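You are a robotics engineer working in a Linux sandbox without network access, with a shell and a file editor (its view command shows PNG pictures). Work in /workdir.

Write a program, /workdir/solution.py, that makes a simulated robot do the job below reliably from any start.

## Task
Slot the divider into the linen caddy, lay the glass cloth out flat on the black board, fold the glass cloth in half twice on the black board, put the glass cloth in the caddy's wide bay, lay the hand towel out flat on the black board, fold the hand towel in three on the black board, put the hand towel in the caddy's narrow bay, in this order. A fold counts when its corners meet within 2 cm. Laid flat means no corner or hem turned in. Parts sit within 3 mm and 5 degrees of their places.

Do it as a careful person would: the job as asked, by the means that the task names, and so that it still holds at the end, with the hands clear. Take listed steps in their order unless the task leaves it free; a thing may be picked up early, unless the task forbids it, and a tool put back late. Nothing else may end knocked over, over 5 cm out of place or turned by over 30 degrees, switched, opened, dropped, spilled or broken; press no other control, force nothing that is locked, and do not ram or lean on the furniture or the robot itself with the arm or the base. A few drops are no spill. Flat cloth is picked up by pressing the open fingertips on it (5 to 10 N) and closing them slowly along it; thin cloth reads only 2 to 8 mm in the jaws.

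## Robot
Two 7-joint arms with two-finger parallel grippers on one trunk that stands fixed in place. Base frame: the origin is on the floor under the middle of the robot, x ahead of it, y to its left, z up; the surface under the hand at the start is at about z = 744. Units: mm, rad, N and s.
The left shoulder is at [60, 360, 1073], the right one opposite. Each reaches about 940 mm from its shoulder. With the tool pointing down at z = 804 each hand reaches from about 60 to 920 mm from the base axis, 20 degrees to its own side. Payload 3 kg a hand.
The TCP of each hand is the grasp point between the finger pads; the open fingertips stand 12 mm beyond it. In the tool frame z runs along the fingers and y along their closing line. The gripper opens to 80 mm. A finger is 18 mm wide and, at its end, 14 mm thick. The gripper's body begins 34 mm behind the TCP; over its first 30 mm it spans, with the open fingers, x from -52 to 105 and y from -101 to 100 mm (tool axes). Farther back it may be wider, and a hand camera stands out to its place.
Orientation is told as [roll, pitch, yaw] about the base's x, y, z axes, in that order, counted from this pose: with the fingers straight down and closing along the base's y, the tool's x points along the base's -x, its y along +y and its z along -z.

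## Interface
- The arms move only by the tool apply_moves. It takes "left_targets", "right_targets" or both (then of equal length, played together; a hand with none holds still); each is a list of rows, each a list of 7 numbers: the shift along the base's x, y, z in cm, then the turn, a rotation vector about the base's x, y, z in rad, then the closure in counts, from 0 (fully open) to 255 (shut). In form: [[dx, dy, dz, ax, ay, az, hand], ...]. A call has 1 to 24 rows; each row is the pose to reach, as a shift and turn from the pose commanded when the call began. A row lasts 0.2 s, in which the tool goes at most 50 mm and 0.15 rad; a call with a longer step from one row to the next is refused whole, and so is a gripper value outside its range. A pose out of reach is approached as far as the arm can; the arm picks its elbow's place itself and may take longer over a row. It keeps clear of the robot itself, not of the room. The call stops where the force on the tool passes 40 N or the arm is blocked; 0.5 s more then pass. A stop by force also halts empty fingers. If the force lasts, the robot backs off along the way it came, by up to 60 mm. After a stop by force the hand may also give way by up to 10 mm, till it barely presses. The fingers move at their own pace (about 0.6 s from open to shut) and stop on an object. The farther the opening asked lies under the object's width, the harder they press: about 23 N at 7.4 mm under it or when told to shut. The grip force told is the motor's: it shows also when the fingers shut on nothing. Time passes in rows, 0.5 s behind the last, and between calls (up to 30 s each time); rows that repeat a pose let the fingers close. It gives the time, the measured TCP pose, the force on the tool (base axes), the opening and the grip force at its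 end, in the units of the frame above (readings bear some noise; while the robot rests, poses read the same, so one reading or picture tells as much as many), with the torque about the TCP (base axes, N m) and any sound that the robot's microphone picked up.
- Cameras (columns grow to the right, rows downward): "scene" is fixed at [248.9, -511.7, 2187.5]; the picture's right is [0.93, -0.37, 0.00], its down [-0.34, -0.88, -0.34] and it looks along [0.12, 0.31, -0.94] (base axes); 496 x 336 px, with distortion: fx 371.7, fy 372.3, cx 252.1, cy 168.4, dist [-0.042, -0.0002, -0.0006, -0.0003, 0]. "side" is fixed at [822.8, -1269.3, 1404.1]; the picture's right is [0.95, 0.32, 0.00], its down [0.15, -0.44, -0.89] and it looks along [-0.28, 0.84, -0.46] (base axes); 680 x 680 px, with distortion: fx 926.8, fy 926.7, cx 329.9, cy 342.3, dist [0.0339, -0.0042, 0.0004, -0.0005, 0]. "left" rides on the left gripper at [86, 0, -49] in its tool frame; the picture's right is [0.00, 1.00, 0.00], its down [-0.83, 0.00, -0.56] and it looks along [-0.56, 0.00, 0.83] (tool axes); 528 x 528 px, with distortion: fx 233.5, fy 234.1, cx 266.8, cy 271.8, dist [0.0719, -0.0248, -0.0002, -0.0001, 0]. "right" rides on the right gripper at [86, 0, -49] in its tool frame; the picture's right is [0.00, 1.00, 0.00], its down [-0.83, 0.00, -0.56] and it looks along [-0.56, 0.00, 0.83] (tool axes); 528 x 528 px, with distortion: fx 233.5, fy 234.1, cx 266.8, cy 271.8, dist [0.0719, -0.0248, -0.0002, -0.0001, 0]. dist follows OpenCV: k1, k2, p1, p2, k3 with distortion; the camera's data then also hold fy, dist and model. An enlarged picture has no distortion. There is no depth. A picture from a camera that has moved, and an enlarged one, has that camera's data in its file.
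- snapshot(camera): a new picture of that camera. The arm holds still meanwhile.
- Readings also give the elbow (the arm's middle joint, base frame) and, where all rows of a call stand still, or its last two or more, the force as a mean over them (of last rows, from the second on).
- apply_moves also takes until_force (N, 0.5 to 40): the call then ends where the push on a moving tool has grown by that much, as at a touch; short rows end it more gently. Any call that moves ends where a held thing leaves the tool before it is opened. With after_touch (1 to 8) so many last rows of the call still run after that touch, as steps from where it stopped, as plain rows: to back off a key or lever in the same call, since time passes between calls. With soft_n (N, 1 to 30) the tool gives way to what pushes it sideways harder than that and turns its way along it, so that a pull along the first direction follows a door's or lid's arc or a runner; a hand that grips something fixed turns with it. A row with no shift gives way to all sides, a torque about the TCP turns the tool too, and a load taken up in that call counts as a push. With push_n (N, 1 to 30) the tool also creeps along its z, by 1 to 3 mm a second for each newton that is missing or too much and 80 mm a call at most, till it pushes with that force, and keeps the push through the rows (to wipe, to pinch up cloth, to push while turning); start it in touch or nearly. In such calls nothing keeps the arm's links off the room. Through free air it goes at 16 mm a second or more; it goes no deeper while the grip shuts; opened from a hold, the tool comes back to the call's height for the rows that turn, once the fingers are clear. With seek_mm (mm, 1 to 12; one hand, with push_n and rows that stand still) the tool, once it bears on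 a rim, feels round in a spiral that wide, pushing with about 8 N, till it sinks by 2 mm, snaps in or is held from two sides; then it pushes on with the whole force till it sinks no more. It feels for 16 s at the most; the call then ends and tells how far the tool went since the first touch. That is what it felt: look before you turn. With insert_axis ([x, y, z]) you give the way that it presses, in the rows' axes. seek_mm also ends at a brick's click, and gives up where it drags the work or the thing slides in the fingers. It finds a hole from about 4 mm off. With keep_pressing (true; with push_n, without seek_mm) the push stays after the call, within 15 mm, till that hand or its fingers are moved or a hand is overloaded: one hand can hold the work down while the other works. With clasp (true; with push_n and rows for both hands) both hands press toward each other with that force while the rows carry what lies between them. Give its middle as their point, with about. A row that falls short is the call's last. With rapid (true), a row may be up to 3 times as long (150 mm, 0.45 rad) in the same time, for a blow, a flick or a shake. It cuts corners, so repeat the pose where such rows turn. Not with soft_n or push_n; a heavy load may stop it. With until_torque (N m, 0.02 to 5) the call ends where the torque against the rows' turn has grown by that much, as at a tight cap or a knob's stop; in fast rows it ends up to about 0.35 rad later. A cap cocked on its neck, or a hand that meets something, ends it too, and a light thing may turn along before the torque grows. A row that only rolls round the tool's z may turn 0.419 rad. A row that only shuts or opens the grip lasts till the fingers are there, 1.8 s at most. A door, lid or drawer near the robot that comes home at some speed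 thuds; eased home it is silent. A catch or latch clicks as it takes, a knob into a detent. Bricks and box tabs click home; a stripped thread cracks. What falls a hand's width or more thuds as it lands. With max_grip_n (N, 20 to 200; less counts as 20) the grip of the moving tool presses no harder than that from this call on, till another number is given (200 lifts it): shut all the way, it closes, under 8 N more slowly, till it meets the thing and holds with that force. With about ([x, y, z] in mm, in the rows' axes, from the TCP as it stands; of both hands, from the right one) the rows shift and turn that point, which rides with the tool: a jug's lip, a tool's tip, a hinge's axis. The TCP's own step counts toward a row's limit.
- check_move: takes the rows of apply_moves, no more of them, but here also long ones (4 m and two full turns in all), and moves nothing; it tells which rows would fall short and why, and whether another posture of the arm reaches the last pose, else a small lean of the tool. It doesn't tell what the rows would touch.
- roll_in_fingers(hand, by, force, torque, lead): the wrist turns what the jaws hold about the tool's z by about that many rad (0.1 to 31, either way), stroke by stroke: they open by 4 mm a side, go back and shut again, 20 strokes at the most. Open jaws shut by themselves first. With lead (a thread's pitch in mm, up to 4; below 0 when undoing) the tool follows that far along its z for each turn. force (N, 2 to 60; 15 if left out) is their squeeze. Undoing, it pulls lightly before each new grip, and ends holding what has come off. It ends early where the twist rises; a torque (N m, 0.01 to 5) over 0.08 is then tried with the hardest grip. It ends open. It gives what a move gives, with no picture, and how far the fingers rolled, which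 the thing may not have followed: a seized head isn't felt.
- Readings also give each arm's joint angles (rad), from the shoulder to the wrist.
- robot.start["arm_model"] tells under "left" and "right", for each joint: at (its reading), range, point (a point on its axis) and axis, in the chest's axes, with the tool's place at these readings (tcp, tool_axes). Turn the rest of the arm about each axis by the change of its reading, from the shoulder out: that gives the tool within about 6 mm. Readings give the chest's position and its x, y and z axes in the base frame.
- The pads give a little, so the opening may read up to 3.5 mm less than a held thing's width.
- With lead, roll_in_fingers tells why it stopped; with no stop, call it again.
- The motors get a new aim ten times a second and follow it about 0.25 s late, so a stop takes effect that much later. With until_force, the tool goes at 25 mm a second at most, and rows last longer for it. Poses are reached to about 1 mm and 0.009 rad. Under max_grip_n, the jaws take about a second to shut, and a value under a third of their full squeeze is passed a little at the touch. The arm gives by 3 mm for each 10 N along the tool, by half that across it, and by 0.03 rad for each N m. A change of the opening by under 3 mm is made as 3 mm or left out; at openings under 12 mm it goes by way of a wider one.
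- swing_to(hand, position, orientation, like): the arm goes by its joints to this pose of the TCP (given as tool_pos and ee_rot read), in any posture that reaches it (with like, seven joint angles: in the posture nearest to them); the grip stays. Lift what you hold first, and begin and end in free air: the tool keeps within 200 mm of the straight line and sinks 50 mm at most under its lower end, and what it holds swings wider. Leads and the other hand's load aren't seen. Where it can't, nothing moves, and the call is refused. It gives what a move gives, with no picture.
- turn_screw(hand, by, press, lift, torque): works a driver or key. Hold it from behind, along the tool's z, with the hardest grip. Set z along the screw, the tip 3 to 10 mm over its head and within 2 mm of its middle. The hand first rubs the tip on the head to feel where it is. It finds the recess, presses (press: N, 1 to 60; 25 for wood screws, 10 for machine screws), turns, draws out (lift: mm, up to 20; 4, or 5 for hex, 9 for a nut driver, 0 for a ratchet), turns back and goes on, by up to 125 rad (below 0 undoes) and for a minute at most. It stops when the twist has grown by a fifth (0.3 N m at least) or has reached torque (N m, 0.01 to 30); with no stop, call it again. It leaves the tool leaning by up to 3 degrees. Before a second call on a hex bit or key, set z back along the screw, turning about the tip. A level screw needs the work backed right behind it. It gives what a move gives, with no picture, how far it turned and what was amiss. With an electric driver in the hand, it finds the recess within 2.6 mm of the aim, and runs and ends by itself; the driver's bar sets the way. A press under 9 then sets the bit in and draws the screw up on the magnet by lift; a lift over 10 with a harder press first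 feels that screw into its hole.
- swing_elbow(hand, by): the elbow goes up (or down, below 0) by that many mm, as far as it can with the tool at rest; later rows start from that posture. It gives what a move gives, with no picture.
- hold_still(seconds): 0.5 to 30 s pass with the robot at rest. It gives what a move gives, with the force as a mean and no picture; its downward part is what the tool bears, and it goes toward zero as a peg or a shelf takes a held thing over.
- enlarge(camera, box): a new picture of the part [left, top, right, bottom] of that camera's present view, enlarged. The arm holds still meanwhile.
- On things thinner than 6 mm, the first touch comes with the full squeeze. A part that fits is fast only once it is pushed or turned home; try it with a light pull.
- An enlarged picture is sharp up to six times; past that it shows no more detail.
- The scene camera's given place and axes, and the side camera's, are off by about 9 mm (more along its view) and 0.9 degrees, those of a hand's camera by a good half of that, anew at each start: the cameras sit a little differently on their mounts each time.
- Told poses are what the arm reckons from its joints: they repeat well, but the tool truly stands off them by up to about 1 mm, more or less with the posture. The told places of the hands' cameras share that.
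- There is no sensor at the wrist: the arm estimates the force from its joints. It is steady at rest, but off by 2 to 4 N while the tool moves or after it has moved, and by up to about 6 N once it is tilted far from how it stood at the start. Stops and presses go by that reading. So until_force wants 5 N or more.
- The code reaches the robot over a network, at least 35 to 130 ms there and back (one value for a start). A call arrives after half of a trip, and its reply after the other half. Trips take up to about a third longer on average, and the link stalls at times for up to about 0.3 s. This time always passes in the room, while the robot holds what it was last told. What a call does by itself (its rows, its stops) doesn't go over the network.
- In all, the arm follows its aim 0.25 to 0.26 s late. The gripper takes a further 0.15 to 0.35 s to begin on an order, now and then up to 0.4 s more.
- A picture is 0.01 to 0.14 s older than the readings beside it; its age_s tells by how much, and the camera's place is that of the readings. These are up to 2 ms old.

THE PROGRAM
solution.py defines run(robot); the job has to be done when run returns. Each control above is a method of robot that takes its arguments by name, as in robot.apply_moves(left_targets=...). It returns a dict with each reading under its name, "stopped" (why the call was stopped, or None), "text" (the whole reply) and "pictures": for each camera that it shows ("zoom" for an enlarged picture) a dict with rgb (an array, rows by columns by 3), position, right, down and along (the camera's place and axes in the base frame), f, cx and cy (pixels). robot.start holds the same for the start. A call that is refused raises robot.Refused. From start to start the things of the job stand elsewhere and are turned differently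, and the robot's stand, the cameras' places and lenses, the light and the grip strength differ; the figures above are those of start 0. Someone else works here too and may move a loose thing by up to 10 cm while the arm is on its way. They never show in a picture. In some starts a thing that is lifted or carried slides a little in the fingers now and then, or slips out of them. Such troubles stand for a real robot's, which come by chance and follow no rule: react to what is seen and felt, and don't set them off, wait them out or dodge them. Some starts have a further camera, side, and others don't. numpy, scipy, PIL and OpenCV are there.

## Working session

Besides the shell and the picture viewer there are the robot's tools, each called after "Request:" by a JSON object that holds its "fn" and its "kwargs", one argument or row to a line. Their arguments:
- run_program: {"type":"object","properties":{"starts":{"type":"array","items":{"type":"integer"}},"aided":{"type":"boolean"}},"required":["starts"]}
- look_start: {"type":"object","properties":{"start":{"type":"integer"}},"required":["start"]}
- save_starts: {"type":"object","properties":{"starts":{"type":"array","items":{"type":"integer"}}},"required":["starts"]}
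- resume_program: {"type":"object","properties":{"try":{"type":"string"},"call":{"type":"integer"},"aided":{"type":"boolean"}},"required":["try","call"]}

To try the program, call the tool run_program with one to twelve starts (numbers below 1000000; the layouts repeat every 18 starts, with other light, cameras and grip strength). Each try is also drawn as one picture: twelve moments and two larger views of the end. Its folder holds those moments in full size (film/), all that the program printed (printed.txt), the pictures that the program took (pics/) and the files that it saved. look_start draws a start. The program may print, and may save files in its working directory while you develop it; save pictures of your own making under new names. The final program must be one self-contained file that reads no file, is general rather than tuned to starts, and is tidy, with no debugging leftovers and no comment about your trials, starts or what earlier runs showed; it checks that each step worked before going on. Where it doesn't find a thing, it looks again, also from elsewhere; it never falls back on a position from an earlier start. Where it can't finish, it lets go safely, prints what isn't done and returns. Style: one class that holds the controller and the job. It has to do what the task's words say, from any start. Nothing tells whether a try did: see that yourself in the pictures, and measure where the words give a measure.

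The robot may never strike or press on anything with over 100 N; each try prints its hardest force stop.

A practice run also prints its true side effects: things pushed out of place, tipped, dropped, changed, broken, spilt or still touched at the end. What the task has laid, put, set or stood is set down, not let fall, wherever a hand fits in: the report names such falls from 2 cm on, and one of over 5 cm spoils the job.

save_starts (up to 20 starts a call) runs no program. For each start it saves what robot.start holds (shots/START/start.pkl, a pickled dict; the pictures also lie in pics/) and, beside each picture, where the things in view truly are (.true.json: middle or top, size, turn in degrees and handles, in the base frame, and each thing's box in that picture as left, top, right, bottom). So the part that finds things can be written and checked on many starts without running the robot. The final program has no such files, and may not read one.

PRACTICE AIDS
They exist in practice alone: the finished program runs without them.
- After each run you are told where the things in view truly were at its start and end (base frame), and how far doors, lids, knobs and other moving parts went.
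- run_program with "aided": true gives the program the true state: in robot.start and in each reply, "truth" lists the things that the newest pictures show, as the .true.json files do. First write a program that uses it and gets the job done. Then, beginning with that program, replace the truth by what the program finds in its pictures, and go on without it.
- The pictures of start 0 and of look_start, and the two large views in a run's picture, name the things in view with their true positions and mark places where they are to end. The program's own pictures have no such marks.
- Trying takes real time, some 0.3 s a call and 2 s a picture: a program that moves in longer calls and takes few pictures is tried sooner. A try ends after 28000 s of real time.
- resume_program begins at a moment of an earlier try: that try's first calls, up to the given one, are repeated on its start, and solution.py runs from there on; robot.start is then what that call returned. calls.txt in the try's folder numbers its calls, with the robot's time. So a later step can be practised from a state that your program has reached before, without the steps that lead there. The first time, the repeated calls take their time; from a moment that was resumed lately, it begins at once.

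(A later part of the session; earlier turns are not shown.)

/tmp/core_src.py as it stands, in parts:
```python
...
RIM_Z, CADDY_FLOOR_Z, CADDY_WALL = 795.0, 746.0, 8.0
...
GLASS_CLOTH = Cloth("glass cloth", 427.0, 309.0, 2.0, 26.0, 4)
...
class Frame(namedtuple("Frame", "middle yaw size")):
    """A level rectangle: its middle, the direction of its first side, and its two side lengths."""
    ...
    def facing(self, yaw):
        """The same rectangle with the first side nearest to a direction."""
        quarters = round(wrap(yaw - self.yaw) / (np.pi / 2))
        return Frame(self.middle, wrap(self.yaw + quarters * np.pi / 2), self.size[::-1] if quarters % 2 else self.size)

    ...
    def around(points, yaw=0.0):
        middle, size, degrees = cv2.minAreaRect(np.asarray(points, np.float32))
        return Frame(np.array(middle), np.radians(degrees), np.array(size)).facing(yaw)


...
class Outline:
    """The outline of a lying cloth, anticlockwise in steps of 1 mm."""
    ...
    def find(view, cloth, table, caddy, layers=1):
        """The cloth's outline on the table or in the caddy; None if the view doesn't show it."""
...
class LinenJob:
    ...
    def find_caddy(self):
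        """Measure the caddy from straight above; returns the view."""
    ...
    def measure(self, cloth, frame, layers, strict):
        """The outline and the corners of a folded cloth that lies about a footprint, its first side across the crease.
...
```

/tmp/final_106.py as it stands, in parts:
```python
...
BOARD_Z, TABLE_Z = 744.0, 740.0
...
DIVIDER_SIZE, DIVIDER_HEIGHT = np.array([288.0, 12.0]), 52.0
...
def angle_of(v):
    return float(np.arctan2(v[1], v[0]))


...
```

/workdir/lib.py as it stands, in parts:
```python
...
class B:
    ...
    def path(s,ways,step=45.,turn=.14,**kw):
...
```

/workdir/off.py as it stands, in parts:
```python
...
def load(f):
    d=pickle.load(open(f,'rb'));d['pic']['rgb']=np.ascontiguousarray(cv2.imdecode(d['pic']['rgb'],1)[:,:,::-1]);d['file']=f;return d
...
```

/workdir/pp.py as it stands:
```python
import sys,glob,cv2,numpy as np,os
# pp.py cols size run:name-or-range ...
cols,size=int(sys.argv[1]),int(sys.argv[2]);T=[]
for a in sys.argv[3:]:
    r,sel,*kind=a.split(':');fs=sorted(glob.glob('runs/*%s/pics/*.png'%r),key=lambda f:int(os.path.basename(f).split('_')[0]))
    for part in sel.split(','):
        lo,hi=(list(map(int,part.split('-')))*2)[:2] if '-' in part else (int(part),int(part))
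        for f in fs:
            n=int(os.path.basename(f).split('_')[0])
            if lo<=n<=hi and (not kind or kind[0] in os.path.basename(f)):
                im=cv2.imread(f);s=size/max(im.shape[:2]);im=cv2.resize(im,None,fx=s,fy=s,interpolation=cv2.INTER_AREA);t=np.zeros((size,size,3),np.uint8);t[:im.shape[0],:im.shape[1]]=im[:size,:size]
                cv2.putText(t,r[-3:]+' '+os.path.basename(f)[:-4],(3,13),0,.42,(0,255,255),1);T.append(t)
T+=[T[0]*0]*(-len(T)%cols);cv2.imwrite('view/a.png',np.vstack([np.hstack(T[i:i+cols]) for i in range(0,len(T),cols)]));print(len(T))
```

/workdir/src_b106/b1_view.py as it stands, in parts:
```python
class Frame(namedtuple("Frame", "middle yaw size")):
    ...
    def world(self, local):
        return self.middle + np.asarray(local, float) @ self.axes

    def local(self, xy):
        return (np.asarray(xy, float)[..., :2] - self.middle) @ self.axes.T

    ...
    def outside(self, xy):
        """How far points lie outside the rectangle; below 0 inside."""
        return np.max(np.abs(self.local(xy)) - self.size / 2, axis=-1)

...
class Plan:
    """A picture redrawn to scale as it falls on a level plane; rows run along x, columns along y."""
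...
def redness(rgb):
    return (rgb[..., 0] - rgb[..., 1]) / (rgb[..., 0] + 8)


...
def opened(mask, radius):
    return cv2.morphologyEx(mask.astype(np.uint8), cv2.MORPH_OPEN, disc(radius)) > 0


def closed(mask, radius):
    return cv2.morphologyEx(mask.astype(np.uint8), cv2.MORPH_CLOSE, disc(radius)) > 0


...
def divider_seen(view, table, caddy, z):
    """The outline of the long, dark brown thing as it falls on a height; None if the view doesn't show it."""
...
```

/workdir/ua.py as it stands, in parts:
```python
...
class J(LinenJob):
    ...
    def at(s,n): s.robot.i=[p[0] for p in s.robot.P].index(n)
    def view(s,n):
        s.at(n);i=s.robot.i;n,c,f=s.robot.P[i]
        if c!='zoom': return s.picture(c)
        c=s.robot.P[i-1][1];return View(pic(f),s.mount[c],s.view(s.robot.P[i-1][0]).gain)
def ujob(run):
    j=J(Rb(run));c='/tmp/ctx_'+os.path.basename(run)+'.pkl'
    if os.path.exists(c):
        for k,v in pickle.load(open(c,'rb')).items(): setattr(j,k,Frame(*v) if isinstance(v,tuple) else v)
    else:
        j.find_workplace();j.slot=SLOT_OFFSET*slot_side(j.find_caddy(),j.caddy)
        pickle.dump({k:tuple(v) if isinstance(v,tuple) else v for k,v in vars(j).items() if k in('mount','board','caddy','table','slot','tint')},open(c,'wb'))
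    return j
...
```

View /workdir/view/a.png

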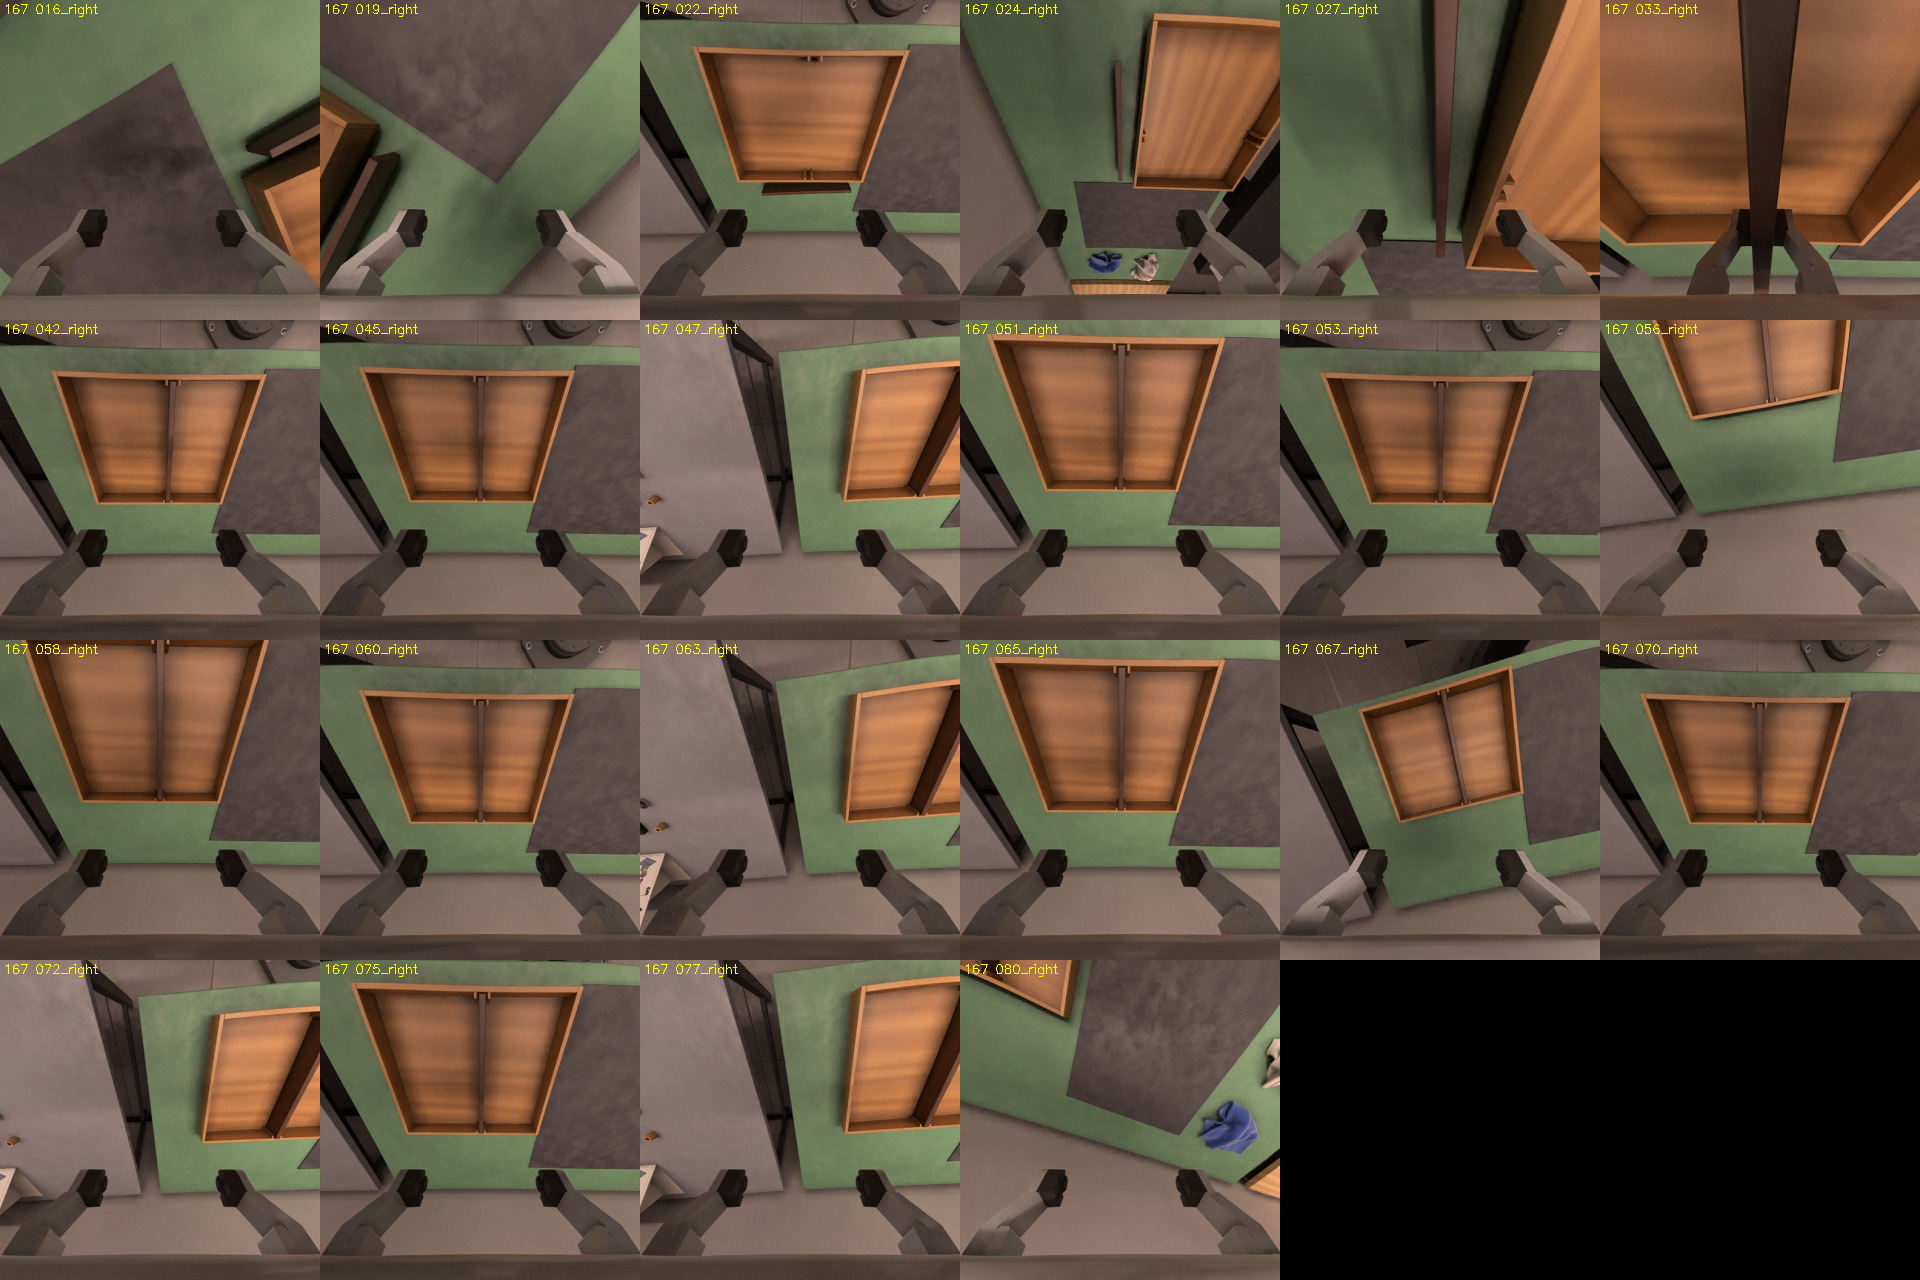

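```bash
cd /workdir && grep -n -A42 "^def divider_seen" src/b1_view.py; grep -n -A6 -E "^def (redness|greenness|is_green|is_wood|largest)" src/b1_view.py; cat > t29.py <<'EOF'
from ua import *
j=ujob('runs/106_start167');j.at(42);v=j.find_caddy();print(j.caddy,j.slot,j.tint)
for n in(42,45,47,51,53,60,65,70,75):
    d=divider_seen(j.view(n),j.table,j.caddy,RIM_Z);print(n,d and (j.caddy.local(d.middle),round(d.yaw,2),d.size))
EOF
python3 t29.py; rm -f view/a.png; ls runs/106_start158/pics | grep png | sed -n '45,90p' | tr '\n' ' '; python3 pp.py 6 320 106_start158:190-275
```

```text
235:def divider_seen(view, table, caddy, z):
236-    """The outline of the long, dark brown thing as it falls on a height; None if the view doesn't show it."""
237-    plan = Plan(view, view.eye, 2.2 * (view.eye[2] - z), z, (view.eye[2] - z) / 200)
238-    rgb = cv2.GaussianBlur(plan.rgb, (0, 0), 1.0)
239-    rosy = (rgb[..., 0] + 3) * (rgb[..., 2] + 3) > 0.985 * (rgb[..., 1] + 3) ** 2
240-    clear = np.min([caddy.outside(view.eye[:2] + (plan.xy - view.eye[:2]) * (view.eye[2] - level) / (view.eye[2] - z))
241-                    for level in (TABLE_Z, RIM_Z)], axis=0) > 6
242-    brown = (rosy | clear) & (redness(rgb) > 0.065) & (redness(rgb) < 0.42) & plan.seen & (table.outside(plan.xy) < 0)
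243-    labels, _ = ndimage.label(closed(opened(closed(brown, 1), 2), 3))
244-    for label in np.argsort(-np.bincount(labels.ravel())[1:])[:4]:
245-        points = plan.xy[labels == label + 1]
246-        frame = Frame(points.mean(axis=0), angle_of(np.linalg.eigh(np.cov(points.T))[1][:, 1]), None)
247-        along, across = frame.local(points).T
248-        size = np.array([np.ptp(along), len(points) * plan.step ** 2 / np.ptp(along)])
249-        if size[0] > 100 and across.std() < 35:
250-            return Frame(frame.world(((along.min() + along.max()) / 2, 0)), frame.yaw, size)
251-    return None
252-
253-
254-def slot_side(view, caddy):
255-    """On which side of the caddy's middle its end walls bear the ribs of the slot."""
256-    def contrast(side):
257-        local = np.stack(np.meshgrid((caddy.size[0] / 2 - CADDY_WALL - np.array([3, 5, 7])) * [[1], [-1]],
258-                                     side * SLOT_OFFSET + np.arange(-17, 18), indexing="ij"), -1)
259-        return view.colours(caddy.world(local), RIM_Z - 4)[..., 0].std(axis=1).sum()
260-
261-    return max((1, -1), key=contrast)
262-
263-
264-def survey(view):
265-    """Rough places of the table, the board and the caddy in a wide view; None for what isn't seen."""
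266-    plan = Plan(view, (600, -200), 1100, BOARD_Z, 5.0)
267-    rgb = cv2.GaussianBlur(plan.rgb, (0, 0), 1.0)
268-    labels, _ = ndimage.label(opened(is_green(rgb) & plan.seen, 2))
269-    areas = np.bincount(labels.ravel())
270-    green = (labels > 0) & (areas[labels] > max(800, 0.15 * areas[1:].max(initial=0)))
271-    if not green.any():
272-        return None, None, None
273-    table = Frame.around(plan.xy[green])
274-    on_table = plan.seen & (table.outside(plan.xy) < -10)
275-    dark = rgb.mean(axis=-1) < 1.15 * np.median(rgb[green][:, 1])
276-    found = []
277-    for mask in (is_grey(rgb) & dark, is_wood(rgb)):
117:def greenness(rgb):
118-    return (rgb[..., 1] - np.maximum(rgb[..., 0], 0.5 * (rgb[..., 0] + rgb[..., 2]))) / (rgb[..., 1] + 8)
119-
120-
121:def is_green(rgb):
122-    return (greenness(rgb) > 0.1) & (rgb[..., 2] < 1.2 * rgb[..., 1])
123-
124-
125-def is_grey(rgb):
126-    return (np.ptp(rgb, axis=-1) < 0.3 * rgb.max(axis=-1) + 2) & (greenness(rgb) < 0.06)
127-
--
129:def is_wood(rgb):
130-    red, green, blue = np.moveaxis(rgb, -1, 0)
131-    return (red > 1.08 * green) & (green > 1.04 * blue) & (red > 1.25 * blue + 4)
132-
133-
134:def redness(rgb):
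135-    return (rgb[..., 0] - rgb[..., 1]) / (rgb[..., 0] + 8)
136-
137-
138-def disc(radius):
139-    return cv2.getStructuringElement(cv2.MORPH_ELLIPSE, (2 * radius + 1, 2 * radius + 1))
140-
--
150:def largest(mask):
151-    labels, count = ndimage.label(mask)
152-    return labels == 1 + np.argmax(np.bincount(labels.ravel())[1:]) if count else mask
153-
154-
155-# How a box-shaped thing stands out: the height of its top, the shade that changes at its edge, and a test
156-# of the colours just inside and just outside that edge.
Frame(middle=array([ 477.86, -453.53]), yaw=np.float64(-0.0017674651995539905), size=array([306., 374.])) 23.0 {'left': array([1.01, 1.02, 0.97], dtype=float32), 'right': array([0.87, 1.05, 1.12], dtype=float32), 'scene': array([0.93, 1.02, 1.06], dtype=float32)}
42 (array([-0.73, 23.06]), 3.14, array([285.57,  11.94]))
45 (array([  -0.78, -304.04]), 3.06, array([151.79,  24.8 ]))
47 (array([44.97, 24.38]), -3.14, array([193.19,  11.27]))
51 (array([-0.84, 23.17]), 3.14, array([285.29,  11.77]))
53 (array([  -8.81, -303.68]), 3.05, array([153.7 ,  27.82]))
60 (array([  -8.16, -304.75]), 3.02, array([144.86,  27.14]))
65 (array([-0.72, 23.36]), 3.14, array([285.29,  11.81]))
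70 (array([  -7.3 , -303.25]), 3.07, array([153.64,  27.57]))
75 (array([  25.44, -304.14]), 3.04, array([139.94,  27.17]))
1057_left.png 1059_left.png 1061_right.png 1063_right.png 1065_right.png 1067_right.png 1068_zoom.png 1079_scene.png 107_right.png 1081_right.png 1083_left.png 1085_left.png 1087_right.png 1089_right.png 1091_right.png 1093_right.png 1094_zoom.png 1105_scene.png 1107_right.png 1109_left.png 110_right.png 1111_left.png 1113_right.png 1115_right.png 1117_right.png 1119_right.png 111_zoom.png 1120_zoom.png 1130_scene.png 1132_right.png 1134_left.png 1136_left.png 1138_left.png 1139_zoom.png 1149_left.png 1150_zoom.png 1162_left.png 1165_scene.png 1167_right.png 1169_left.png 1171_left.png 1173_right.png 1175_right.png 1176_zoom.png 1186_scene.png 1188_right.png 18
```

View /workdir/view/a.png

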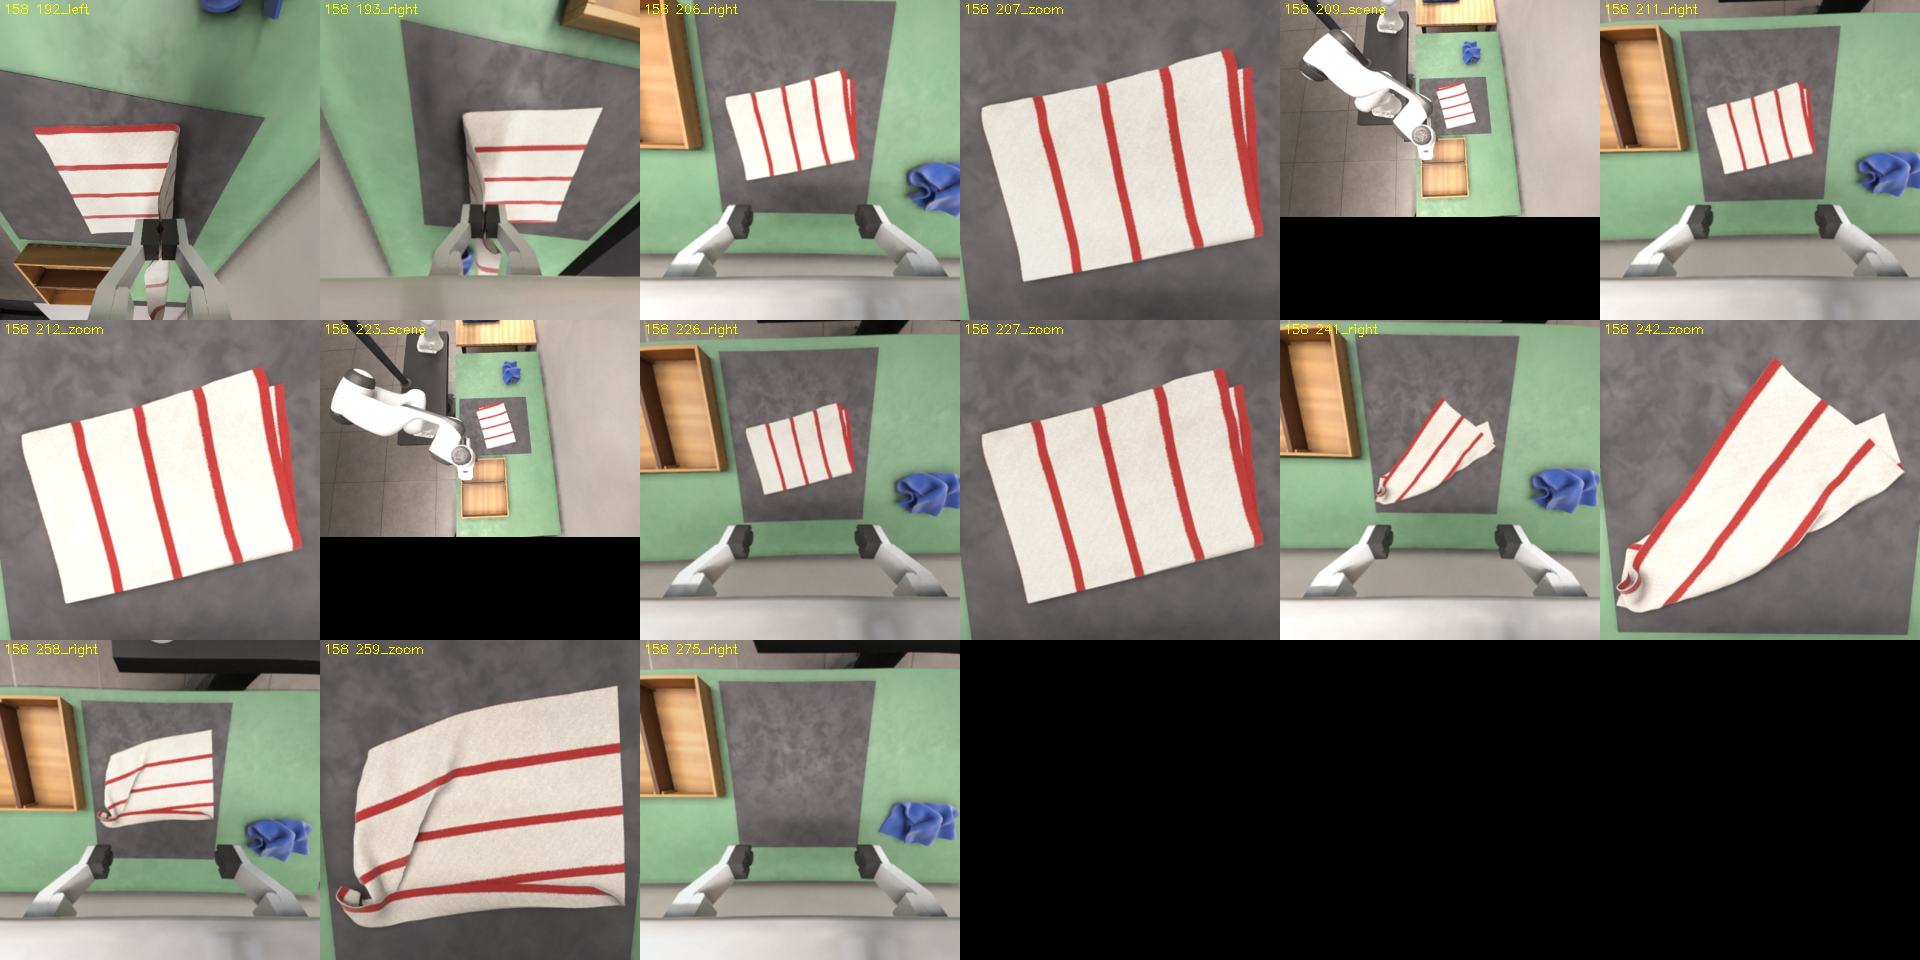

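```bash
cd /workdir && nproc && cat > t30.py <<'EOF'
from ua import *
T=[]
for s in map(int,sys.argv[1:]):
    run='runs/106_start%d'%s;j=ujob(run)
    for n,c,f in j.robot.P[::-1]:
        if c!='zoom': continue
        im=cv2.imread(f);h,w=im.shape[:2];m=im[h//3:2*h//3,w//3:2*w//3].reshape(-1,3).mean(0)
        if m[0]>1.15*m[2]: continue
        o=Outline.find(j.view(n),GLASS_CLOTH,j.table,j.caddy,4)
        if o is None or o.area<.85*Frame.around(o.points).size.prod(): continue
        fr=Frame.around(o.points);fr=fr.facing(fr.yaw+np.pi/2*np.argmin(fr.size));j.find_cloth=lambda *a:o
        try: j.measure(GLASS_CLOTH,fr,4,True);r='ok'
        except Trouble: r='REJ'
        k=j.last;print(s,n,r,k['errors'].round(),'skew %.0f strays %.0f short %.0f'%(k['skew'],k['strays'],k['short']),k['blunt'].round(),flush=True);break
EOF
(python3 t30.py 156 159 160 161 & python3 t30.py 162 163 164 & wait); cat > t31.py <<'EOF'
import glob,pickle,numpy as np
np.set_printoptions(precision=0,suppress=True,linewidth=200)
for run in sorted(glob.glob('runs/10[1-4]_*')+glob.glob('runs/099_*')):
    last=None
    for f in sorted(glob.glob(run+'/d*_measured.pkl')+glob.glob(run+'/d*_stowed.pkl')):
        d=pickle.load(open(f,'rb'))
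        if not d['truth'] or 'glass' not in d['truth']['name']: continue
        C=np.array(d['truth']['own_corners'],float);M=np.array(d['truth']['middle'][:2])
        if d['tag']=='measured' and d['layers']==4:
            K=np.array(d['corners']);k=np.argmin(np.linalg.norm(K-C[:,:2].mean(0),axis=1));a=K[k]-K[k^1];a/=np.linalg.norm(a);order=np.argsort(C[:,2],kind='stable')
            last=(C[order,:2]-C[:,:2].mean(0))@a,C[order,2],np.linalg.norm(K[k]-K[k^1])-154.5
        elif d['tag']=='stowed' and last:
            s=np.sign(C[:,1].mean()-M[1]);print(run[5:],'board',last[0],last[1],'w%+.0f'%last[2],'bay',(C[order,1]-C[:,1].mean())*s,C[order,2])
EOF
python3 t31.py; rm -f view/a.png; python3 pp.py 8 240 106_start158:276-345
```

```text
2
156 411 ok [-3.  7.  7.  3.] skew 2 strays 4 short 7 [2. 2. 3. 4.]
162 449 ok [ 3.  0. -0.  7.] skew 1 strays 3 short 2 [2. 2. 3. 2.]
163 474 ok [1. 5. 4. 4.] skew 1 strays 5 short 4 [6. 2. 3. 3.]
159 495 ok [ 1.  5. -1.  1.] skew 2 strays 3 short 4 [2. 2. 2. 0.]
164 1133 ok [ 1.  8.  5. -4.] skew 1 strays 2 short 7 [0. 2. 2. 2.]
160 644 ok [-1.  7.  6.  1.] skew 2 strays 4 short 8 [0. 3. 3. 5.]
161 254 ok [ 0.  5.  1. -2.] skew 0 strays 2 short 6 [1. 2. 1. 1.]
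24
Traceback (most recent call last):
  File "/workdir/t31.py", line 8, in <module>
    C=np.array(d['truth']['own_corners'],float);M=np.array(d['truth']['middle'][:2])
                                                           ~~~~~~~~~~^^^^^^^^^^
KeyError: 'middle'
```

View /workdir/view/a.png

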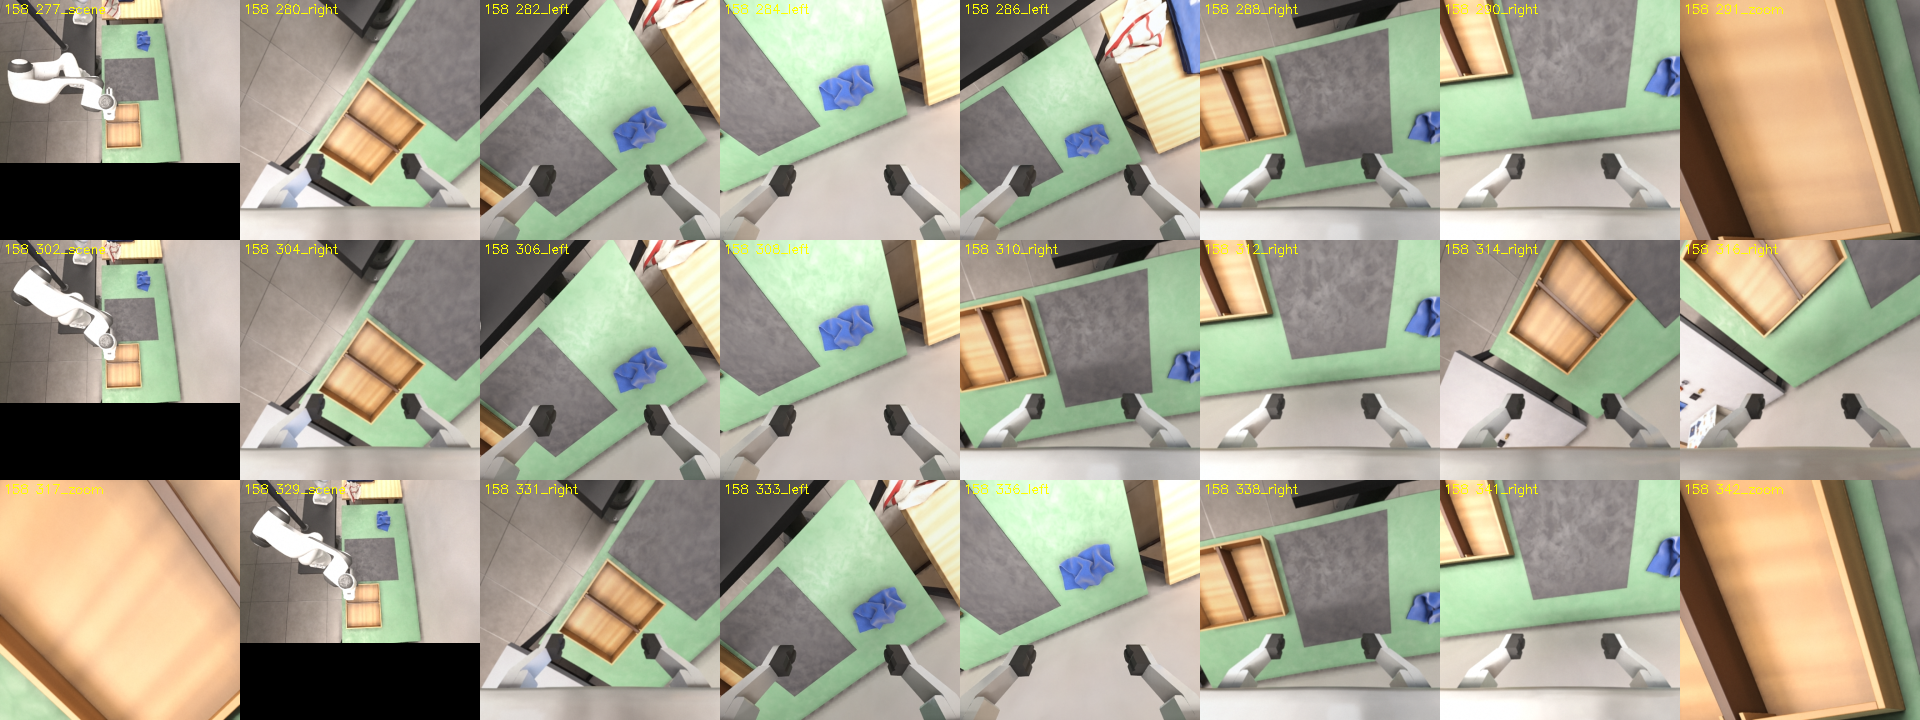

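```bash
cd /workdir && sed -i "s/M=np.array(d\['truth'\]\['middle'\]\[:2\])/M=np.array((d['truth'].get('centre') or d['truth'].get('top') or d['truth'].get('center'))[:2])/" t31.py && python3 t31.py; cat > /tmp/p.py <<'EOF'
import sys
sys.path.insert(0,'/workdir'); from sub import *
rep('src/b1_view.py','divider_seen','''
def divider_seen(view, table, caddy, z):
    """The outline of the long, dark brown thing as it falls on a height; None if the view doesn't show it."""
    plan = Plan(view, view.eye, 2.2 * (view.eye[2] - z), z, (view.eye[2] - z) / 200)
    rgb = cv2.GaussianBlur(plan.rgb, (0, 0), 1.0)
    rosy = (rgb[..., 0] + 3) * (rgb[..., 2] + 3) > 0.985 * (rgb[..., 1] + 3) ** 2
    low, high = (view.eye[:2] + (plan.xy - view.eye[:2]) * (view.eye[2] - level) / (view.eye[2] - z)
                 for level in (TABLE_Z, RIM_Z))
    clear = np.minimum(caddy.outside(low), caddy.outside(high)) > 6
    brown = (rosy | clear) & (redness(rgb) > 0.065) & (redness(rgb) < 0.42) & plan.seen & (table.outside(low) < 0)
    labels, found = ndimage.label(closed(opened(closed(brown, 1), 2), 3))[0], []
    for label in np.argsort(-np.bincount(labels.ravel())[1:])[:4]:
        points = plan.xy[labels == label + 1]
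        frame = Frame(points.mean(axis=0), angle_of(np.linalg.eigh(np.cov(points.T))[1][:, 1]), None)
        along, across = frame.local(points).T
        size = np.array([np.ptp(along), len(points) * plan.step ** 2 / np.ptp(along)])
        if size[0] > 100 and across.std() < 35:
            found.append(Frame(frame.world(((along.min() + along.max()) / 2, 0)), frame.yaw, size))
    return min(found, key=lambda frame: abs(frame.size[0] - DIVIDER_SIZE[0]) > 25 or frame.size[1] < 9, default=None)
''')
EOF
python3 /tmp/p.py; cat > t32.py <<'EOF'
from ua import *
import importlib.util
sp=importlib.util.spec_from_file_location('a','/tmp/final_106.py');A=importlib.util.module_from_spec(sp);sp.loader.exec_module(A)
for run in sorted(glob.glob('runs/10[56]_*'))[int(sys.argv[1])::2]:
    j=ujob(run);P=[p for p in j.robot.P if p[1]=='right'];same=0
    first=P[4:6]+P[8:10]
    if run.endswith('167'): first=P[4:22]
    for n,c,f in first:
        v=j.view(n);a,b=A.divider_seen(v,j.table,j.caddy,RIM_Z),divider_seen(v,j.table,j.caddy,RIM_Z)
        if a and b and np.abs(a.middle-b.middle).max()<1 and np.abs(a.size-b.size).max()<1: same+=1
        else: print(run[-3:],n,*[d and (j.caddy.local(d.middle).round(),d.size.round()) for d in(a,b)])
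    print(run[-3:],'same',same,end='; ',flush=True)
EOF
(timeout 100 python3 t32.py 0 > /tmp/o0 & timeout 100 python3 t32.py 1 > /tmp/o1 & wait); cat /tmp/o0 /tmp/o1
```

```text
099_start72 board [-3. -1.  4.  0.] [745. 747. 764. 765.] w-1 bay [-23.  -5.  14.  13.] [747. 747. 753. 759.]
099_start73 board [ -5.   2. -10.  14.] [745. 747. 760. 761.] w-3 bay [  6. -24.  -6.  24.] [747. 747. 761. 748.]
099_start78 board [  2.  14.  -5. -11.] [745. 745. 749. 767.] w+5 bay [ -2.  12. -10.  -1.] [747. 747. 750. 768.]
099_start80 board [  5.   5.  30. -40.] [745. 746. 749. 752.] w+7 bay [ 15. -71.  37.  20.] [747. 747. 754. 761.]
099_start86 board [-5. 12. -2. -5.] [745. 749. 749. 767.] w+3 bay [-6. 11. -2. -4.] [747. 747. 748. 769.]
099_start89 board [-11. -11.  11.  11.] [745. 746. 764. 770.] w+5 bay [-18. -12.  10.  20.] [747. 747. 754. 747.]
101_start101 board [-12.   1.   4.   7.] [745. 752. 763. 766.] w+3 bay [-15.   2.   5.   8.] [747. 747. 757. 757.]
101_start102 board [ 3.  0.  2. -5.] [745. 746. 753. 763.] w-3 bay [-3. -1.  5. -0.] [747. 748. 750. 762.]
101_start104 board [-25.   9.  10.   6.] [745. 745. 754. 757.] w+0 bay [-2.  2. -4.  4.] [747. 747. 761. 764.]
101_start106 board [ 5.  0.  3. -8.] [745. 746. 746. 761.] w+2 bay [ 5.  5. -1. -8.] [747. 749. 748. 755.]
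101_start92 board [-9. -7.  1. 15.] [745. 745. 753. 758.] w-1 bay [ 16.  17. -35.   3.] [747. 747. 752. 767.]
101_start94 board [-4.  4. -2.  2.] [745. 747. 748. 757.] w+4 bay [-3.  6. -6.  4.] [751. 747. 747. 753.]
101_start97 board [ 0. -5. -6. 11.] [745. 746. 754. 758.] w+11 bay [-6. -7. -5. 17.] [747. 748. 766. 763.]
101_start99 board [-8. -4. -2. 14.] [746. 748. 749. 757.] w+13 bay [-10.  -5.  -5.  19.] [748. 747. 747. 750.]
102_start108 board [-1.  5.  2. -6.] [745. 749. 751. 753.] w+6 bay [-2.  8.  2. -7.] [747. 747. 747. 751.]
102_start109 board [  4. -10.   7.  -0.] [745. 746. 757. 764.] w+8 bay [  2. -13.   5.   5.] [747. 749. 747. 759.]
102_start112 board [  8.   0. -12.   4.] [745. 746. 750. 758.] w+6 bay [ 0. -2. -8.  9.] [747. 747. 755. 754.]
102_start113 board [-5. -2. 10. -3.] [745. 747. 749. 764.] w-11 bay [-44.  22.  17.   4.] [747. 747. 749. 758.]
102_start114 board [ 1.  0.  1. -2.] [749. 750. 753. 753.] w+2 bay [-51.  22.  19.  11.] [749. 747. 747. 747.]
102_start114 board [-0.  1.  2. -2.] [747. 752. 754. 755.] w+3 bay [-4.  1.  4. -2.] [748. 757. 763. 750.]
102_start116 board [  2.   5. -11.   4.] [750. 750. 752. 760.] w+1 bay [  4.   3. -10.   3.] [748. 747. 751. 759.]
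102_start118 board [-1. -3.  9. -5.] [745. 747. 751. 755.] w+4 bay [-6. -4. 12. -2.] [747. 748. 750. 754.]
102_start121 board [ 10.   3. -14.   1.] [746. 747. 750. 758.] w+6 bay [  6.   4. -14.   6.] [748. 749. 747. 757.]
102_start122 board [-1.  0.  5. -5.] [751. 751. 751. 759.] w+4 bay [-7.  1.  8. -3.] [750. 750. 751. 753.]
102_start123 board [ 6.  7. -5. -9.] [745. 752. 754. 756.] w+5 bay [  3.   9.  -3. -10.] [747. 749. 748. 755.]
102_start124 board [ 1.  1.  4. -6.] [745. 747. 752. 765.] w+6 bay [-1. -7.  1.  6.] [747. 748. 748. 781.]
103_start115 board [  5.   6.   4. -15.] [745. 755. 758. 767.] w-0 bay [ 18.  24.  30. -72.] [747. 755. 752. 759.]
103_start117 board [-0. -0.  4. -4.] [745. 750. 752. 762.] w+6 bay [ 2.  2. -0. -4.] [747. 748. 748. 759.]
103_start119 board [-8.  1.  2.  5.] [745. 747. 756. 757.] w+2 bay [-18.  -1.   8.  10.] [747. 747. 760. 756.]
103_start120 board [  3.   4.   4. -10.] [747. 750. 752. 768.] w+1 bay [-21.  12.  10.  -1.] [747. 747. 747. 756.]
103_start125 board [-4. -0. 12. -9.] [745. 746. 749. 756.] w+13 bay [-9. -4. 13.  1.] [747. 747. 747. 768.]
103_start126 board [-0.  1. -1. -0.] [745. 746. 757. 758.] w+4 bay [-2.  1. -0.  2.] [747. 747. 759. 762.]
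103_start136 board [ 1. -7.  4.  1.] [745. 745. 752. 760.] w+2 bay [-1. -5.  7. -1.] [747. 747. 759. 769.]
103_start140 board [-2.  1.  4. -3.] [745. 746. 748. 750.] w+5 bay [-9.  4.  6. -1.] [747. 747. 748. 757.]
103_start141 board [  5.   3.   8. -16.] [745. 747. 748. 755.] w+6 bay [ -6.   9.  11. -15.] [747. 748. 749. 747.]
104_start109 board [-3.  5.  2. -3.] [745. 748. 750. 755.] w+9 bay [-27.  11.  10.   5.] [747. 747. 752. 763.]
104_start129 board [-5.  2.  8. -6.] [745. 748. 748. 751.] w+9 bay [-13.   5.  11.  -3.] [750. 748. 747. 747.]
104_start142 board [-3. -4.  5.  3.] [745. 746. 748. 753.] w+3 bay [-14.   2.  10.   2.] [747. 747. 748. 753.]
144 same 4; 146 same 4; 148 same 4; 150 22 None None
150 same 3; 152 23 None None
152 same 3; 154 same 4; 156 same 4; 158 same 4; 160 21 None None
160 same 3; 162 same 4; 164 same 4; 166 23 None None
166 same 3; 145 same 4; 147 same 4; 149 same 4; 151 same 4; 153 same 4; 155 same 4; 157 same 4; 159 same 4; 161 22 None None
161 same 3; 163 same 4; 165 same 4; 167 45 (array([  -3., -303.]), array([152.,  25.])) (array([-3., 24.]), array([286.,  11.]))
167 53 (array([ -11., -303.]), array([154.,  28.])) (array([-4., 24.]), array([284.,  11.]))
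167 60 (array([ -10., -304.]), array([145.,  27.])) (array([-3., 24.]), array([285.,  11.]))
167 70 (array([  -9., -303.]), array([154.,  28.])) (array([-4., 24.]), array([284.,  11.]))
167 75 (array([  23., -303.]), array([140.,  27.])) (array([-1., 24.]), array([285.,  12.]))
167 same 13; 
```

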